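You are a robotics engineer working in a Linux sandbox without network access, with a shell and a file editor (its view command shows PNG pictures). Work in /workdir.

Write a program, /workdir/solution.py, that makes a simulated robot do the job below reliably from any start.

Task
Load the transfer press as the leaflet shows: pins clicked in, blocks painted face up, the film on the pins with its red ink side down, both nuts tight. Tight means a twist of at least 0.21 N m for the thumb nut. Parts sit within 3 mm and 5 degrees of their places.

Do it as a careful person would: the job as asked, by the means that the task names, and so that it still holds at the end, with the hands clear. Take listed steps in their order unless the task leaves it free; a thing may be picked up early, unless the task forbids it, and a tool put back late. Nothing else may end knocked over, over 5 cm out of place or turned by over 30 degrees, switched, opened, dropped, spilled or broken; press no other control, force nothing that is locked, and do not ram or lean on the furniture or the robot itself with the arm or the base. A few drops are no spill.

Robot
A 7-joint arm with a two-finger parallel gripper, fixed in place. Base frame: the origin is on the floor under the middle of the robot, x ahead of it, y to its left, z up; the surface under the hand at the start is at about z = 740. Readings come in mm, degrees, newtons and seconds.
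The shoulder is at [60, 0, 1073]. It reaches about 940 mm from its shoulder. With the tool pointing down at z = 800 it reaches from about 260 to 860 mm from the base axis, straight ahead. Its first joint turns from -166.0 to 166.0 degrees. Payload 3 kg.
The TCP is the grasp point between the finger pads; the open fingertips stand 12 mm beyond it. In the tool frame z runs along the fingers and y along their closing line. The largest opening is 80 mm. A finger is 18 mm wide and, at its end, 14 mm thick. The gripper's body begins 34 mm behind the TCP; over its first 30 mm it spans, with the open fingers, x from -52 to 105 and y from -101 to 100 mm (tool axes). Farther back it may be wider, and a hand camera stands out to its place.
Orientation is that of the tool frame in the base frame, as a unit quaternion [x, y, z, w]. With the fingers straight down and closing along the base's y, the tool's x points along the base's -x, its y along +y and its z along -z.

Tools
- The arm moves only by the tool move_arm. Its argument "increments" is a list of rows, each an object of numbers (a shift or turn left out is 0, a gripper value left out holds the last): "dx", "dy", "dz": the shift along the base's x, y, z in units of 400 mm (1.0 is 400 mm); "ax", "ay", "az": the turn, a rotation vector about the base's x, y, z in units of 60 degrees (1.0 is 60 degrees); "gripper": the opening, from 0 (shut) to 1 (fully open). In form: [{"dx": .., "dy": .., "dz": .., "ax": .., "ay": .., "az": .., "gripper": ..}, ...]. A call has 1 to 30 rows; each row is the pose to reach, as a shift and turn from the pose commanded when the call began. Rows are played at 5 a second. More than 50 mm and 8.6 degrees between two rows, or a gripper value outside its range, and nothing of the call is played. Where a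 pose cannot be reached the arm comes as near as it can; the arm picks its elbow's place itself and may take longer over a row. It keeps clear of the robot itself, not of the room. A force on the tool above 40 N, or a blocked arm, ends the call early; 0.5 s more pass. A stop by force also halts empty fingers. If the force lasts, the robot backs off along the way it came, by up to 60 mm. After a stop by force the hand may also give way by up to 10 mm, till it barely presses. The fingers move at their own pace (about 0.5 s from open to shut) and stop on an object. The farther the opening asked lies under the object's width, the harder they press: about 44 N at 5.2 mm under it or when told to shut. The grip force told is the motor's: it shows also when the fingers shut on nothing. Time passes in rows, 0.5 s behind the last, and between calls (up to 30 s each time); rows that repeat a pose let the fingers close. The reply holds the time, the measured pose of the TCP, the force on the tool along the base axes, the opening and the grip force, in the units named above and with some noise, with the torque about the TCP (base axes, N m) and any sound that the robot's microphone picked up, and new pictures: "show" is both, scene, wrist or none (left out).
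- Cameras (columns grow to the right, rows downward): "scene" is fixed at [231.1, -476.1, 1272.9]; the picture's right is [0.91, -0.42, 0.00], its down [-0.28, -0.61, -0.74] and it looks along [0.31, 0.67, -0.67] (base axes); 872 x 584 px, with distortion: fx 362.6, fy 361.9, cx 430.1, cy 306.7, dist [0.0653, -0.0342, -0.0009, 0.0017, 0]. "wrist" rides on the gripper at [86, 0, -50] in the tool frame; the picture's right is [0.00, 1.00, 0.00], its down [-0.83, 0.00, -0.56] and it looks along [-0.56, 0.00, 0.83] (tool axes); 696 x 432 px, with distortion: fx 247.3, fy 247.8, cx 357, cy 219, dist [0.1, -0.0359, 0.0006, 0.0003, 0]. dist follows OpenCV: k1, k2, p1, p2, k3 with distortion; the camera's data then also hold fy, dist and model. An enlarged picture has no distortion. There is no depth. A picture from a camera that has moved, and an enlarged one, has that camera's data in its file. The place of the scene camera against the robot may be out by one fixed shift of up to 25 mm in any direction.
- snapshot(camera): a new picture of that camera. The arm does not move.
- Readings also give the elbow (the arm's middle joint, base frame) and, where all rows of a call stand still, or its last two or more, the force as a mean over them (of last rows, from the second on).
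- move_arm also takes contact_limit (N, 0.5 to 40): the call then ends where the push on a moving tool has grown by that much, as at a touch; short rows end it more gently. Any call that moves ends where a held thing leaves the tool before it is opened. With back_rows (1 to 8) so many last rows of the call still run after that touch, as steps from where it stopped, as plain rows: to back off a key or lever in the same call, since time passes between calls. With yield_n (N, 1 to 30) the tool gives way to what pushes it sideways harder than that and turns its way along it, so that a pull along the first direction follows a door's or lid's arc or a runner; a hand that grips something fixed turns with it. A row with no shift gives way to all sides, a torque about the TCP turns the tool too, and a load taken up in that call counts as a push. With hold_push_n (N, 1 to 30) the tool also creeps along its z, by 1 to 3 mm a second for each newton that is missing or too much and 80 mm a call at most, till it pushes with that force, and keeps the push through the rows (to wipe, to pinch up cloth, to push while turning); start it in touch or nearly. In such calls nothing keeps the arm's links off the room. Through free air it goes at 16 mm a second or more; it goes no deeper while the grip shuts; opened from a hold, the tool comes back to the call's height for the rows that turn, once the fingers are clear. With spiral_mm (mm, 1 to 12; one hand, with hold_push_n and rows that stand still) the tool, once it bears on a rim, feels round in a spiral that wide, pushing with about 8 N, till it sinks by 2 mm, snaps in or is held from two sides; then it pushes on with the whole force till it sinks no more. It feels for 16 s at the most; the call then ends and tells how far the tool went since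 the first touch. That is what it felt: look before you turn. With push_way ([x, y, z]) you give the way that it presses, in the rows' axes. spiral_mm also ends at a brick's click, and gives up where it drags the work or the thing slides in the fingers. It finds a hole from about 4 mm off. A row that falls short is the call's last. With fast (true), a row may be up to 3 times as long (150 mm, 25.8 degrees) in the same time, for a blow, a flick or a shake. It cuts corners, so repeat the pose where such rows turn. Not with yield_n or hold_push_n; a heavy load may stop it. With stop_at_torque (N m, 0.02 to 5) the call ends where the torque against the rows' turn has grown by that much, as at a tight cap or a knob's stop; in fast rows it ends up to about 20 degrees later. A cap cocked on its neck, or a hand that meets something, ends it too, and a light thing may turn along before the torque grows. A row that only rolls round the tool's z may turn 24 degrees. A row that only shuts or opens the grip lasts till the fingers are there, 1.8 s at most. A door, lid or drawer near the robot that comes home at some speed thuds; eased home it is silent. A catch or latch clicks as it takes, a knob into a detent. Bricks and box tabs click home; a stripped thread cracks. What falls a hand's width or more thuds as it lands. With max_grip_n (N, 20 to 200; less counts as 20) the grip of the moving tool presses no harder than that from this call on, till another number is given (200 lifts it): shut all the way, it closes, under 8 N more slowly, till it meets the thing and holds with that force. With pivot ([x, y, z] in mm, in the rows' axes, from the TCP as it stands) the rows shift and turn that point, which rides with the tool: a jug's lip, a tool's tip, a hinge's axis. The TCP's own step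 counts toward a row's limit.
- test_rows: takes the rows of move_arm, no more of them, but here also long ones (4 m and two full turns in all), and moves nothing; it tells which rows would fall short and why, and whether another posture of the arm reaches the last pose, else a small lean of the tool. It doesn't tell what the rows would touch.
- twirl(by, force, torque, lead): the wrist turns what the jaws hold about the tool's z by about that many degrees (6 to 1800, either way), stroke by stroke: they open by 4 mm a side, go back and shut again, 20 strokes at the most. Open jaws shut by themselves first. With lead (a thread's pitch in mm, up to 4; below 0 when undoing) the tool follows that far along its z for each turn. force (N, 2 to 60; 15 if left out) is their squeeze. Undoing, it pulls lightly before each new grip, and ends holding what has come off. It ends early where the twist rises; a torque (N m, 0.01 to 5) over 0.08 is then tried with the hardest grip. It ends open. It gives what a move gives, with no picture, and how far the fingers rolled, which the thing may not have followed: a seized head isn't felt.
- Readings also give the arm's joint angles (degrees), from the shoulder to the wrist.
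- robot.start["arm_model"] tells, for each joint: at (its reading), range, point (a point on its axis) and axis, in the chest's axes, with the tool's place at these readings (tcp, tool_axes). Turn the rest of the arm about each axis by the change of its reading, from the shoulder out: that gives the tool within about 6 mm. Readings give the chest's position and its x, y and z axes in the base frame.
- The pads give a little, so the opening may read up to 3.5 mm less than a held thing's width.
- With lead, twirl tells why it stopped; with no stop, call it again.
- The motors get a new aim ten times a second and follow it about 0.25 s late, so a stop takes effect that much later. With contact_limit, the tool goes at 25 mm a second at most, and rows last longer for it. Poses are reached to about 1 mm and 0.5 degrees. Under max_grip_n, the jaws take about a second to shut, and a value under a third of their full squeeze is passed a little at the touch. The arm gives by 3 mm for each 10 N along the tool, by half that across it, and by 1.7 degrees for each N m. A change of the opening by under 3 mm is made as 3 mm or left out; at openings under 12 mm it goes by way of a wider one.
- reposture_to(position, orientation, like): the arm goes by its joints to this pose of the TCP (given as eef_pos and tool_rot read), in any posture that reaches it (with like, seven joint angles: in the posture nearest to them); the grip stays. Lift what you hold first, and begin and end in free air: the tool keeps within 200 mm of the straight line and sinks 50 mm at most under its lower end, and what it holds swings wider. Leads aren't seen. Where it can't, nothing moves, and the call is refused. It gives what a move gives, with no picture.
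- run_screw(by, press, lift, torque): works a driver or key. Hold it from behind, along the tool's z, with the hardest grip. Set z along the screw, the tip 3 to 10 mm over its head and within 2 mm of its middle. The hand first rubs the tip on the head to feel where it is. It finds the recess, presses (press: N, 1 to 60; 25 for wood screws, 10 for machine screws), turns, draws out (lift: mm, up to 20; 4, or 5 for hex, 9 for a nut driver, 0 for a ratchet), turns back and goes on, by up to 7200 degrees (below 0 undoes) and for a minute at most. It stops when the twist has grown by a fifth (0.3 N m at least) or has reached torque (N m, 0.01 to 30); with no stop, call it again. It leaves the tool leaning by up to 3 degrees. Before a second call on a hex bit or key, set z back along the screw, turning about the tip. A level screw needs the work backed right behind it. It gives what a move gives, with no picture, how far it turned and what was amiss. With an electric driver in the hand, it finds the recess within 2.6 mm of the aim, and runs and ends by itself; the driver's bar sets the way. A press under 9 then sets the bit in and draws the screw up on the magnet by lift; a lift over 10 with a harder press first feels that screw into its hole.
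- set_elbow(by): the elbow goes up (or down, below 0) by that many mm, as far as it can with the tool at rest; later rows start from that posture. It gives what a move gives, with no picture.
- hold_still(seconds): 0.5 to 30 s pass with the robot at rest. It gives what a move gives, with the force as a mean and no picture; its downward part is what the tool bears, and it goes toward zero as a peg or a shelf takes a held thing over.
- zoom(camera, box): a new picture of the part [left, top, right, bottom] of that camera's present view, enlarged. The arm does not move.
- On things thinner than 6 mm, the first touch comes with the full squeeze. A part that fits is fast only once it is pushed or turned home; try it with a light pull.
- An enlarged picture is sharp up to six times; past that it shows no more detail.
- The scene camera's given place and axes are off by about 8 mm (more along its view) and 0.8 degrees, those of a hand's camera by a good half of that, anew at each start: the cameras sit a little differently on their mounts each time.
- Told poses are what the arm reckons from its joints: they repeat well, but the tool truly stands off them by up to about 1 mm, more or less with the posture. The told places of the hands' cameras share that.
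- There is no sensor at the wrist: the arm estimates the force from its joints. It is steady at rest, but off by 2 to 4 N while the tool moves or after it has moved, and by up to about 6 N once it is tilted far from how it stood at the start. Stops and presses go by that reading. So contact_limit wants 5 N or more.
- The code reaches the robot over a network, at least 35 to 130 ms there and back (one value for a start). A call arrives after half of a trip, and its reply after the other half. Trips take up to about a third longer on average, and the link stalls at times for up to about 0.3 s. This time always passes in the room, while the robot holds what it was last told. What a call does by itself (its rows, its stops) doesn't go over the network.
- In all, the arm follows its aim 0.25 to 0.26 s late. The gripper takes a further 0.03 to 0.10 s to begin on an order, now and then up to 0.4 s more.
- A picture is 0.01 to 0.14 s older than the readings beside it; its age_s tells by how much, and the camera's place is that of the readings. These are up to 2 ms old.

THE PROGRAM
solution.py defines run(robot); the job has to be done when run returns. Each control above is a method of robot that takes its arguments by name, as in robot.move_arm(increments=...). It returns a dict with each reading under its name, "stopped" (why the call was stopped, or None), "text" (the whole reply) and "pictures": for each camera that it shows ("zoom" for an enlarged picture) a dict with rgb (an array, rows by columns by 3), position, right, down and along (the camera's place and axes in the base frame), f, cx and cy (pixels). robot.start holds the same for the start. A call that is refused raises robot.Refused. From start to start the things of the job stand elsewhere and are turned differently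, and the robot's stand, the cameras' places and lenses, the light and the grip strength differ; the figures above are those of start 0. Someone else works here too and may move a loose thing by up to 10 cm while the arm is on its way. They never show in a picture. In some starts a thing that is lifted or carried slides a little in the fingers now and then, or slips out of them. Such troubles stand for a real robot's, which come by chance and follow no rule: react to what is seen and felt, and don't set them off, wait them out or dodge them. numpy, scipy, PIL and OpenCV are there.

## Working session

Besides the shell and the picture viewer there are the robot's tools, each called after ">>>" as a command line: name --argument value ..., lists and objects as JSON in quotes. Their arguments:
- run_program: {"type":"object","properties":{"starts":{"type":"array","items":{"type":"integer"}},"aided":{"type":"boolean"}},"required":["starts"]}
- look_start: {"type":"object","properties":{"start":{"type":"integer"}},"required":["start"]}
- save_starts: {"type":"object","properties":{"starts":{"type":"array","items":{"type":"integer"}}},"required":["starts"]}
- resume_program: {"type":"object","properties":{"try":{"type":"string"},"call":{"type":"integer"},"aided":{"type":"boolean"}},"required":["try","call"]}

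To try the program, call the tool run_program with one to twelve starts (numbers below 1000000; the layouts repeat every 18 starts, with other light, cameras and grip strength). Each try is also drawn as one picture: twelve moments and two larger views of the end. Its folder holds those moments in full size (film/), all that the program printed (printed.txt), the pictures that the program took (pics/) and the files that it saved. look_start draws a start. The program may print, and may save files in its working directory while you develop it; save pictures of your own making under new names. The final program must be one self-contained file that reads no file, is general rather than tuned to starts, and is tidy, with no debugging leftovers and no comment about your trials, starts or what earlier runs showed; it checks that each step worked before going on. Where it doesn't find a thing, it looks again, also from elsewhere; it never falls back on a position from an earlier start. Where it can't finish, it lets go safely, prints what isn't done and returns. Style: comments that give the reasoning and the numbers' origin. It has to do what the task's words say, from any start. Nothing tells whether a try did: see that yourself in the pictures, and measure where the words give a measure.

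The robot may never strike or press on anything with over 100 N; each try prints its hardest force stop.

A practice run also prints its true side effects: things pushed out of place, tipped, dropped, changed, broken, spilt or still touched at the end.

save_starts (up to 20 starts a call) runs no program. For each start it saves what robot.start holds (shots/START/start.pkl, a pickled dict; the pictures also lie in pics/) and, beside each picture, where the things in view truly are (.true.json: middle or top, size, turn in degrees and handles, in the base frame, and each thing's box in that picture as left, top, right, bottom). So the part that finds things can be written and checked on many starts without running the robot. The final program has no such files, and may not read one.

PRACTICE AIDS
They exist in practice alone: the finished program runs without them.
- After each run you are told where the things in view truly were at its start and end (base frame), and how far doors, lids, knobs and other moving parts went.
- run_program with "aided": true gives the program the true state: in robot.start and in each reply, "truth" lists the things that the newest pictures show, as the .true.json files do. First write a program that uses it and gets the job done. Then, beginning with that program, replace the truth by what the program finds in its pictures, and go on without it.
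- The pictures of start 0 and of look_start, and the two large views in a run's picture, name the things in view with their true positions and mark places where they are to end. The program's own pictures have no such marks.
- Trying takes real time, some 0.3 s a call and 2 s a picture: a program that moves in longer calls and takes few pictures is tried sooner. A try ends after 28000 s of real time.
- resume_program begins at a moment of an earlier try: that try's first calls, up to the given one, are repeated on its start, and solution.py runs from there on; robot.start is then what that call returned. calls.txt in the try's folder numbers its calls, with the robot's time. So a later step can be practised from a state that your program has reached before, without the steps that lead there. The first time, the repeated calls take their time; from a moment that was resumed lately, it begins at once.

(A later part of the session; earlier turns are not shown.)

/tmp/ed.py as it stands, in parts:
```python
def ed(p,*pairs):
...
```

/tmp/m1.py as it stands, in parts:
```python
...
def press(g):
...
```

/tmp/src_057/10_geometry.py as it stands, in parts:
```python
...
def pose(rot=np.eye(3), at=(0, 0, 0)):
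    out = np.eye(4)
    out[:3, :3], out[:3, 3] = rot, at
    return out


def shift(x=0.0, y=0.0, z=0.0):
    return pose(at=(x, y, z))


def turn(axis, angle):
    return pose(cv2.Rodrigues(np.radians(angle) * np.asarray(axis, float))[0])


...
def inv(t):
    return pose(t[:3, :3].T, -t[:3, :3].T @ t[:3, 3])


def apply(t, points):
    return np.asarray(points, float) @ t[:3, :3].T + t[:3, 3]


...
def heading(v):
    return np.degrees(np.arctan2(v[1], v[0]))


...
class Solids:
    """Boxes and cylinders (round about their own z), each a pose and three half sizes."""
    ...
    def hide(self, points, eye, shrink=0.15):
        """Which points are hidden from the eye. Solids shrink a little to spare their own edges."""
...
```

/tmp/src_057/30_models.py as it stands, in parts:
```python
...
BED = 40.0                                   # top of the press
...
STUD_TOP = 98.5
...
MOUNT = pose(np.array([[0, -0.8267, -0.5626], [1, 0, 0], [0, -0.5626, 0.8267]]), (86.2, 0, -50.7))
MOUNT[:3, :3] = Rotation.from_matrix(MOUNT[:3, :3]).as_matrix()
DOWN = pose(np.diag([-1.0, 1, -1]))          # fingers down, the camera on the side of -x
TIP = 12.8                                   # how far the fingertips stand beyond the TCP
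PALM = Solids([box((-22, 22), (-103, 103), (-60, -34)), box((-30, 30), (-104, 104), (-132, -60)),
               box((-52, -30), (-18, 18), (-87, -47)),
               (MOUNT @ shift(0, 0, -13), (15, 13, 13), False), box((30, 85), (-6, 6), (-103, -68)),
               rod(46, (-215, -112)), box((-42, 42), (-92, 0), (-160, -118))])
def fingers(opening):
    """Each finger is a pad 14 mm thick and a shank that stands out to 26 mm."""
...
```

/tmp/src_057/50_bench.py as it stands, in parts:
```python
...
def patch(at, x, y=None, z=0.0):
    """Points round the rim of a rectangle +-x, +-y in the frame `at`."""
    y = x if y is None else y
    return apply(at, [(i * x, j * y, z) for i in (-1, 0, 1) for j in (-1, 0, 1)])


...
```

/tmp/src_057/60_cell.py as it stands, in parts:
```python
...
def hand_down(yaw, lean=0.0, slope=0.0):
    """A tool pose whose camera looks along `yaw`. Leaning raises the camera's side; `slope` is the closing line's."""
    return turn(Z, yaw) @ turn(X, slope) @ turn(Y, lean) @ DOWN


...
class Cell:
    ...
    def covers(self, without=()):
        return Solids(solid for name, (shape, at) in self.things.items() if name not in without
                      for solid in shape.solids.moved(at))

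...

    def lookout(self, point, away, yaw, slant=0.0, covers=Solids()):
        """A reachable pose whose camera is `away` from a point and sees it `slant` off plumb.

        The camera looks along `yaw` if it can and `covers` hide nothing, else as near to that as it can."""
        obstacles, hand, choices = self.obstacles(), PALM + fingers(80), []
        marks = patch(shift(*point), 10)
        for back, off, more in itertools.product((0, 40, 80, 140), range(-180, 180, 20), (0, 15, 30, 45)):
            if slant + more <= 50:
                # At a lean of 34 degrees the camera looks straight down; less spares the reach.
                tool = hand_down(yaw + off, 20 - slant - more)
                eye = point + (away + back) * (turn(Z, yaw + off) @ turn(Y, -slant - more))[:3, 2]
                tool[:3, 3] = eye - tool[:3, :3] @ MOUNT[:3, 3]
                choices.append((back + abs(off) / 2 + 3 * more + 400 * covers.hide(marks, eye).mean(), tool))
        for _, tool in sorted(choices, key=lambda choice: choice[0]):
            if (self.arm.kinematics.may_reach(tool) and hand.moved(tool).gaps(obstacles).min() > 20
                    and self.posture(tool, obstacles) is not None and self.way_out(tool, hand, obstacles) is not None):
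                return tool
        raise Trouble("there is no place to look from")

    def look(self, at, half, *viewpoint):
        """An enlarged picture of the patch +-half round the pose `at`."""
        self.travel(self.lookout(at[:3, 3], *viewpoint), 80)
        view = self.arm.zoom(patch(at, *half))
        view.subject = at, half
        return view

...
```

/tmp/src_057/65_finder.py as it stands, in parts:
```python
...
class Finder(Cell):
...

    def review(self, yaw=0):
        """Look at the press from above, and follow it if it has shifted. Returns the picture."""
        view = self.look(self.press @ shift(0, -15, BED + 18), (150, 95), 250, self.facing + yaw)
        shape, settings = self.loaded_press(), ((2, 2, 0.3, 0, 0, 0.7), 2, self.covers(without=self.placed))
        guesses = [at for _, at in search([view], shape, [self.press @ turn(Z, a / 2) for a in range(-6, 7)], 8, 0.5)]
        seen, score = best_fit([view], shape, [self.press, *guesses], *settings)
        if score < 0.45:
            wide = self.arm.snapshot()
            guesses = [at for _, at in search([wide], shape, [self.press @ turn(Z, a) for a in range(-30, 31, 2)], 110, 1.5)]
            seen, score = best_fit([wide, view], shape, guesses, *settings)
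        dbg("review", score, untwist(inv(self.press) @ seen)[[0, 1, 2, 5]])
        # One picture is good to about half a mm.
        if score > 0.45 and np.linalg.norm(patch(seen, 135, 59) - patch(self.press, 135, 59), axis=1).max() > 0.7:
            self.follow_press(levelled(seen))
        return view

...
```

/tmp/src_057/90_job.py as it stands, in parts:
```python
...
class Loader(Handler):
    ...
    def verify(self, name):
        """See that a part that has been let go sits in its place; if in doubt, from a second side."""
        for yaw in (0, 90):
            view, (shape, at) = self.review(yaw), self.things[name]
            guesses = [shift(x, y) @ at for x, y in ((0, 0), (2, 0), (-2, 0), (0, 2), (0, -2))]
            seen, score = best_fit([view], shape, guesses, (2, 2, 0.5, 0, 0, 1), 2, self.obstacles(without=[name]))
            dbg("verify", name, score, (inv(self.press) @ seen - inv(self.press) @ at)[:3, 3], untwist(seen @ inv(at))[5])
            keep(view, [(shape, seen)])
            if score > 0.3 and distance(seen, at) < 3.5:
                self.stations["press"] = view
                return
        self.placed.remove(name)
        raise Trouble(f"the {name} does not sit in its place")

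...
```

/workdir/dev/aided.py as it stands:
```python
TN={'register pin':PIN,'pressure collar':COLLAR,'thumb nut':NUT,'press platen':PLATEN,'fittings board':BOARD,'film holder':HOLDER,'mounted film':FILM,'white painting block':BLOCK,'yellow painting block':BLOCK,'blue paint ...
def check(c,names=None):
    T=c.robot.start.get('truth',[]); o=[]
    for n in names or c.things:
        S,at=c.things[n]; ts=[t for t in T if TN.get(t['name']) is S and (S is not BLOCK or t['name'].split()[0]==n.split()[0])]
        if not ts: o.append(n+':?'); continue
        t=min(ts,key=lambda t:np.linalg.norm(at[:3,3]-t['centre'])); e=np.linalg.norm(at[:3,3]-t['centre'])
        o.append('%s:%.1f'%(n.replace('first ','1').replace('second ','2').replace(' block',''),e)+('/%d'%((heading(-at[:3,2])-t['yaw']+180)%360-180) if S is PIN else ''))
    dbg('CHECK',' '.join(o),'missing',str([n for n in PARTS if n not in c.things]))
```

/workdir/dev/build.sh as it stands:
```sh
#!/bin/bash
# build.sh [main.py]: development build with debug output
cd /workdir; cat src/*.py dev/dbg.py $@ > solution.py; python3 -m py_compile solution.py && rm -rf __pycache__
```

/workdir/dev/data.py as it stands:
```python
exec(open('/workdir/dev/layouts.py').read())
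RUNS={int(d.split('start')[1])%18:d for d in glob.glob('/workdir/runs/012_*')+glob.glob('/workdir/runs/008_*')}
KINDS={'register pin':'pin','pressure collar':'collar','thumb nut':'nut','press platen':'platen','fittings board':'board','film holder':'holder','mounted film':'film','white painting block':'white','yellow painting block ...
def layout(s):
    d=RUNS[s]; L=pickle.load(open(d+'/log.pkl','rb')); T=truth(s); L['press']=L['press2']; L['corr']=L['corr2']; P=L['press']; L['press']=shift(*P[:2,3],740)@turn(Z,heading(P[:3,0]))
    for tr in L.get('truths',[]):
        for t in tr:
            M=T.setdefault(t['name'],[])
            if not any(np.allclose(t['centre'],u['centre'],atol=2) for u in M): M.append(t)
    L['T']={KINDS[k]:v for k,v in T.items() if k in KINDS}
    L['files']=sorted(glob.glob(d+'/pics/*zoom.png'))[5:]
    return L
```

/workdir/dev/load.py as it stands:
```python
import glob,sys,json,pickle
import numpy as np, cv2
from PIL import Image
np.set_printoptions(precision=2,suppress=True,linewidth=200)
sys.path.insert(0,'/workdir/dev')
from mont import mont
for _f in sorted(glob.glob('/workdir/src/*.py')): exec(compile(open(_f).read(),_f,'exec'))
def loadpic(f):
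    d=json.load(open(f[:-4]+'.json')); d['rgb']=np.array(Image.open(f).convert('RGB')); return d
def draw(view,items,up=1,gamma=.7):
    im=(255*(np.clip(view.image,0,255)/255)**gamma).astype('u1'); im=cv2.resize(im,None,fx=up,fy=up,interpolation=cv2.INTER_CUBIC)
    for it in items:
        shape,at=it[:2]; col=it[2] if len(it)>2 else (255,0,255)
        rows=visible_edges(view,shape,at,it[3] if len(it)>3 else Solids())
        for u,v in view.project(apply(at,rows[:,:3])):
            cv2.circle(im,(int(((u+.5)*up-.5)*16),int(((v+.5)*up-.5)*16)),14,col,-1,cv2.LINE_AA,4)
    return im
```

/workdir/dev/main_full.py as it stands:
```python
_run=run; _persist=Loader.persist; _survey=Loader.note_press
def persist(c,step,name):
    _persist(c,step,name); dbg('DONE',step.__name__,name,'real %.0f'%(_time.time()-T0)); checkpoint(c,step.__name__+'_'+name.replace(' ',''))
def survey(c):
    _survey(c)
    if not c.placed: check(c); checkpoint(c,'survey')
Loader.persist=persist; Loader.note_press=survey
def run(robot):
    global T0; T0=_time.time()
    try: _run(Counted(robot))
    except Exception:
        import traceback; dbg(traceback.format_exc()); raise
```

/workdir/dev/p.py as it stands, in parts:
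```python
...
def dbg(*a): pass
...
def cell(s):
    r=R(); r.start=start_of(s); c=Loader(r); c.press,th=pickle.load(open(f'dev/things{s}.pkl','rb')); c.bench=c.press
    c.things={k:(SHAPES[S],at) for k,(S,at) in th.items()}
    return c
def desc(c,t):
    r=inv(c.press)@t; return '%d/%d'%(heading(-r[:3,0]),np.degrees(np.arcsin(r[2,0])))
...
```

View /tmp/m.png

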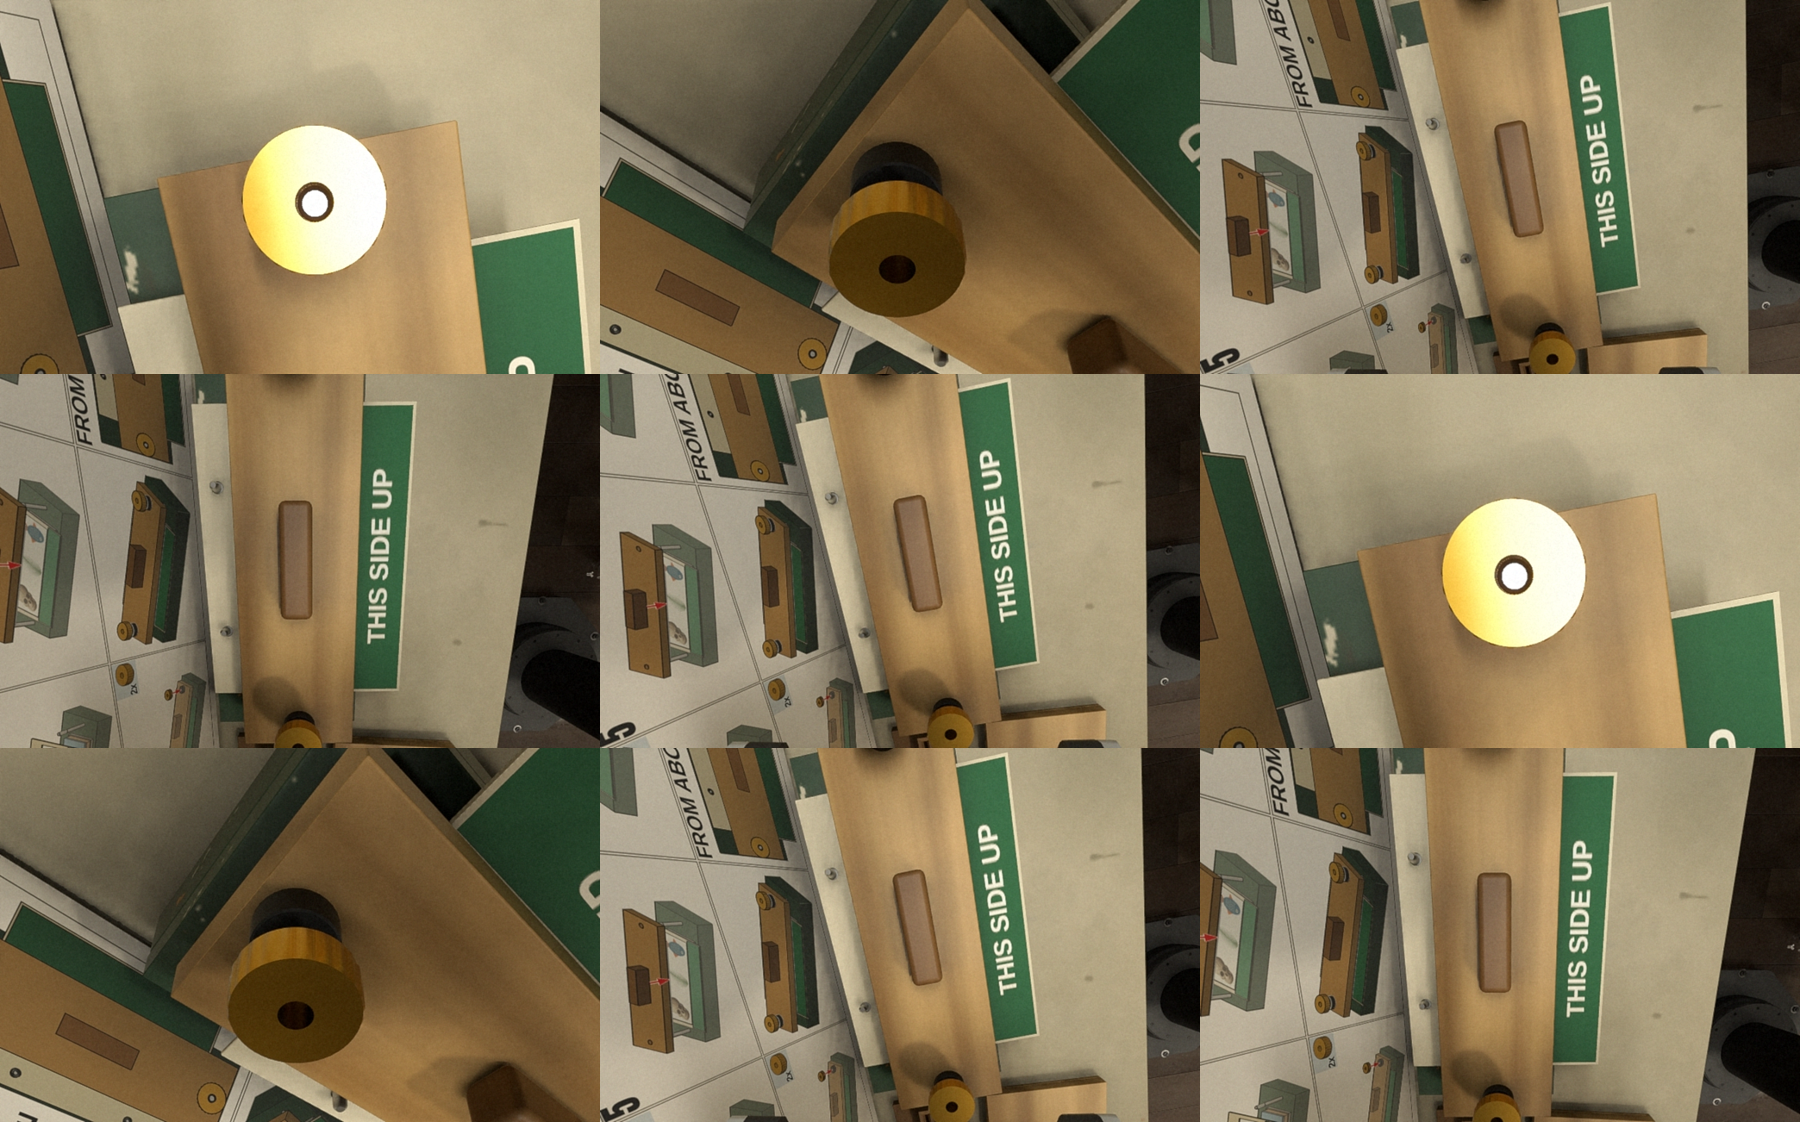

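```bash
cd /workdir; python3 - <<'E'
exec(open('/tmp/ed.py').read())
ed('src/60_cell.py',
('    def lookout(', '        for _, tool in sorted(choices'),
'''    def lookout(self, point, away, yaw, slant=0.0, covers=Solids(), marks=None):
        """A reachable pose whose camera is `away` from a point and sees it `slant` off plumb.

        It looks along `yaw` if it can, else as near to that as it can. The `marks`, by default
        close round the point, are to be in the picture and not hidden by the `covers`."""
        obstacles, hand, choices = self.obstacles(), PALM + fingers(80), []
        marks = patch(shift(*point), 10) if marks is None else marks
        for back, off, more in itertools.product((0, 40, 80, 140), range(-180, 180, 20), (0, 15, 30, 45)):
            if slant + more <= 50:
                # At a lean of 34 degrees the camera looks straight down; less spares the reach.
                tool = hand_down(yaw + off, 20 - slant - more)
                eye = point + (away + back) * (turn(Z, yaw + off) @ turn(Y, -slant - more))[:3, 2]
                tool[:3, 3] = eye - tool[:3, :3] @ MOUNT[:3, 3]
                rays = apply(inv(tool @ MOUNT), marks)
                missed = (np.abs(rays[:, :2]) > FIELD * rays[:, 2:]).any(1) | covers.hide(marks, eye)
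                choices.append((back + abs(off) / 2 + 3 * more + 400 * missed.mean(), tool))
''')
ed('src/30_models.py',
'''DOWN = pose(''','''FIELD = np.array([1.2, 0.8])                 # the tangents of its half angles of view, less the rim
DOWN = pose(''')
ed('src/65_finder.py',
'''    def review(self, yaw=0):
''','''    def review(self):
''',
'''        view = self.look(self.press @ shift(0, -15, BED + 18), (150, 95), 250, self.facing + yaw)
''','''        view = self.look(self.press @ shift(0, -15, BED + 18), (150, 95), 250, self.facing, 0, Solids(),
                         patch(self.press, 135, 45, STUD_TOP + 12))
''')
ed('src/90_job.py',
('        """See that a part that has been let go', '            guesses = [shift(x, y) @ at for x, y in ((0, 0), (2, 0)'),
'''        """See that a part that has been let go sits in its place; if in doubt, from close by."""
        overall, (shape, at), others = self.review(), self.things[name], self.obstacles(without=[name])
        size = shape.radius + 15
        closer = (self.look(at, (size, size), 100 + 1.2 * size, self.facing + yaw, 15, others) for yaw in (0, 100))
        for view in itertools.chain([overall], closer):
''',
'''(2, 2, 0.5, 0, 0, 1), 2, self.obstacles(without=[name]))
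            dbg("verify"''','''(2, 2, 0.5, 0, 0, 1), 2, others)
            dbg("verify"''',
'''                self.stations["press"] = view
''','''                self.stations["press"] = overall
''')
E
grep -n "review(" src/*.py dev/*.py | grep -v "review()"; grep -n -A14 "def hide" src/10_geometry.py; cat dev/p.py | head -40
```

```text
src/65_finder.py:83:    def review(self):
139:    def hide(self, points, eye, shrink=0.15):
140-        """Which points are hidden from the eye. Solids shrink a little to spare their own edges."""
141-        hidden = np.zeros(len(points), bool)
142-        for t, half, is_round in self:
143-            start = apply(inv(t), points)
144-            ray = apply(inv(t), eye) - start
145-            ray[np.abs(ray) < 1e-9] = 1e-9
146-            half = half - shrink
147-            first, second = (-half - start) / ray, (half - start) / ray
148-            enter = np.maximum(np.minimum(first, second).max(1), 0)
149-            leave = np.minimum(np.maximum(first, second).min(1), 1)
150-            if is_round:
151-                speed = (ray[:, :2] ** 2).sum(1)
152-                nearest = -(start[:, :2] * ray[:, :2]).sum(1) / speed
153-                inside = nearest ** 2 - ((start[:, :2] ** 2).sum(1) - half[0] ** 2) / speed
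exec(open('dev/load.py').read()); exec(open('dev/data.py').read()); exec(open('dev/exp.py').read())
import time
cv2.setNumThreads(1)
def dbg(*a): pass
class R: pass
def cell(s):
    r=R(); r.start=start_of(s); c=Loader(r); c.press,th=pickle.load(open(f'dev/things{s}.pkl','rb')); c.bench=c.press
    c.things={k:(SHAPES[S],at) for k,(S,at) in th.items()}
    return c
def desc(c,t):
    r=inv(c.press)@t; return '%d/%d'%(heading(-r[:3,0]),np.degrees(np.arcsin(r[2,0])))
def short(n): return n.replace('first ','1').replace('second ','2').replace(' block','')
def goals_of(c,n):
    if PARTS[n] is FILM:
        hinge = c.press @ shift(0, PIN_HOLES[0][1], BLOCK_TOP + 8)
        return [(angle, hinge @ turn(X, -angle) @ shift(y=-FILM_HOLE_Y)) for angle in (18, 24, 30, 36)]
    return c.goals(n)
if __name__=='__main__':
  for s in map(int,sys.argv[1:]):
    c=cell(s); out=[]; t0=time.time()
    for n in PARTS:
        G=goals_of(c,n); o=''
        if n=='film':
            for m,(S,at) in list(c.things.items()):
                if S in SMALL and S.solids.moved(at).gaps(UNDER_TAB.moved(c.press)).min()<0:
                    _,p,f=c.next_move(m,c.parks(m)); o+='[%s %s]'%(short(m),p and '%d%s'%(p.cost,f)); c.things[m]=(S,p.goal)
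        for k in range(5):
            m,p,final=c.next_move(n,G)
            tw=n.replace('first','second')
            if not p and k==0 and tw!=n: c.things[n],c.things[tw]=c.things[tw],c.things[n]; o+='swap>'; continue
            if not p:
                t1=time.time(); T=c.drag_plan(n)
                if T: o+='drag%d(%s,%ds)>'%(distance(*T),desc(c,T[0]),time.time()-t1); c.things[n]=(PARTS[n],T[1]@inv(T[0])@c.things[n][1]); continue
                o+='STUCK'; c.things[n]=(PARTS[n],G[0][1]); break
            if final and PARTS[n] is PIN:
                hole=SEATS[n][:2]; tool=shift(z=24)@p.goal@inv(p.grip.hold); O=c.obstacles(without=[n]); body=PALM+fingers(14)+PIN.solids.moved(p.grip.hold)
                o+='via'+''.join('%d'%(c.clearance([w:=shift(*c.press[:3,:2]@(x-hole[0],POCKET_Y-hole[1]))@tool,tool],body,O)>4 and c.posture(w,O) is not None) for x in (hole[0],hole[0]/2,0))+'/'
            c.things[m]=(PARTS[m],p.goal if m!='film' else c.press@shift(0,-16,59))
            if final: o+='%d'%p.cost; break
            o+=(short(m) if m!=n else '')+('perch' if p.goal[2,3]>770 else 'park')+('R' if p.grip.rough else '')+'%d>'%p.cost
```

```bash
cd /workdir; cat > /tmp/t6.py <<'E'
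import sys; sys.argv=sys.argv[:1]; __name__='x'
exec(open('dev/p.py').read())
for s in range(18):
    try: c=cell(s)
    except Exception as e: print(s,'-'); continue
    pt=apply(c.press,(0,-15,BED+18)); marks=patch(c.press,135,45,STUD_TOP+12); o=''
    for m in (None,marks):
        t=c.lookout(pt,250,c.facing,0,Solids(),m); rays=apply(inv(t@MOUNT),marks)
        o+='  %s d%d miss%d'%(desc(c,t),np.linalg.norm((t@MOUNT)[:3,3]-pt),(np.abs(rays[:,:2])>FIELD*rays[:,2:]).any(1).sum())
    print(s,c.press[:2,3].round(),round(heading(c.press[:3,0])),o)
E
python3 /tmp/t6.py
```

```text
0 [568. 257.] -44   90/20 d250 miss0  90/20 d250 miss0
1 [320. 584.] 0   90/19 d250 miss0  90/19 d250 miss0
2 [675. 222.] -45   90/20 d250 miss0  90/20 d250 miss0
3 [605. 223.] -45   90/20 d250 miss0  90/20 d250 miss0
4 [711. 257.] -46   109/20 d250 miss0  109/20 d250 miss0
5 [604. 222.] -45   90/20 d250 miss0  90/20 d250 miss0
6 [674. 292.] -45   110/20 d250 miss0  110/20 d250 miss0
7 [569. 468.] -45   50/20 d250 miss1  90/5 d249 miss0
8 [320. 533.] 0   90/20 d250 miss0  90/20 d250 miss0
9 [427. 469.] -45   90/20 d250 miss0  90/20 d250 miss0
10 [605. 292.] -44   90/20 d250 miss0  90/20 d250 miss0
11 [568. 187.] -45   90/20 d250 miss0  90/20 d250 miss0
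12 [568. 187.] -45   90/20 d250 miss0  90/20 d250 miss0
13 [322. 634.] 0   110/20 d250 miss0  110/20 d250 miss0
14 [321. 734.] 0   170/20 d250 miss3  -90/19 d250 miss0
15 [569. 329.] -44   90/20 d250 miss0  90/20 d250 miss0
16 [427. 470.] -45   90/20 d250 miss0  90/20 d250 miss0
17 [533. 222.] -45   90/20 d250 miss0  90/20 d250 miss0
```

```bash
cd /workdir; dev/build.sh dev/exp.py dev/aided.py dev/main_full.py; rm -rf /tmp/src_058; cp -r src /tmp/src_058; cat dev/sum.sh
```

```text
#!/bin/bash
# sum.sh run-prefix [width]: the story of each drop
for d in /workdir/runs/$1*; do echo "== $d"; grep -E '^(DROP|LOST|TROUBLE|FAILED|DONE|STOP|HUB|stroke|Traceback|.*Error|CHECK )' $d/dbg.txt | sed 's/  */ /g; s/a move ended early/early/; s/^TROUBLE [a-z]* [a-z]* /T /' | cut -c1-${2:-130} | awk '/^DONE/{printf "%s ", $0; next}{print}'; echo; done
```

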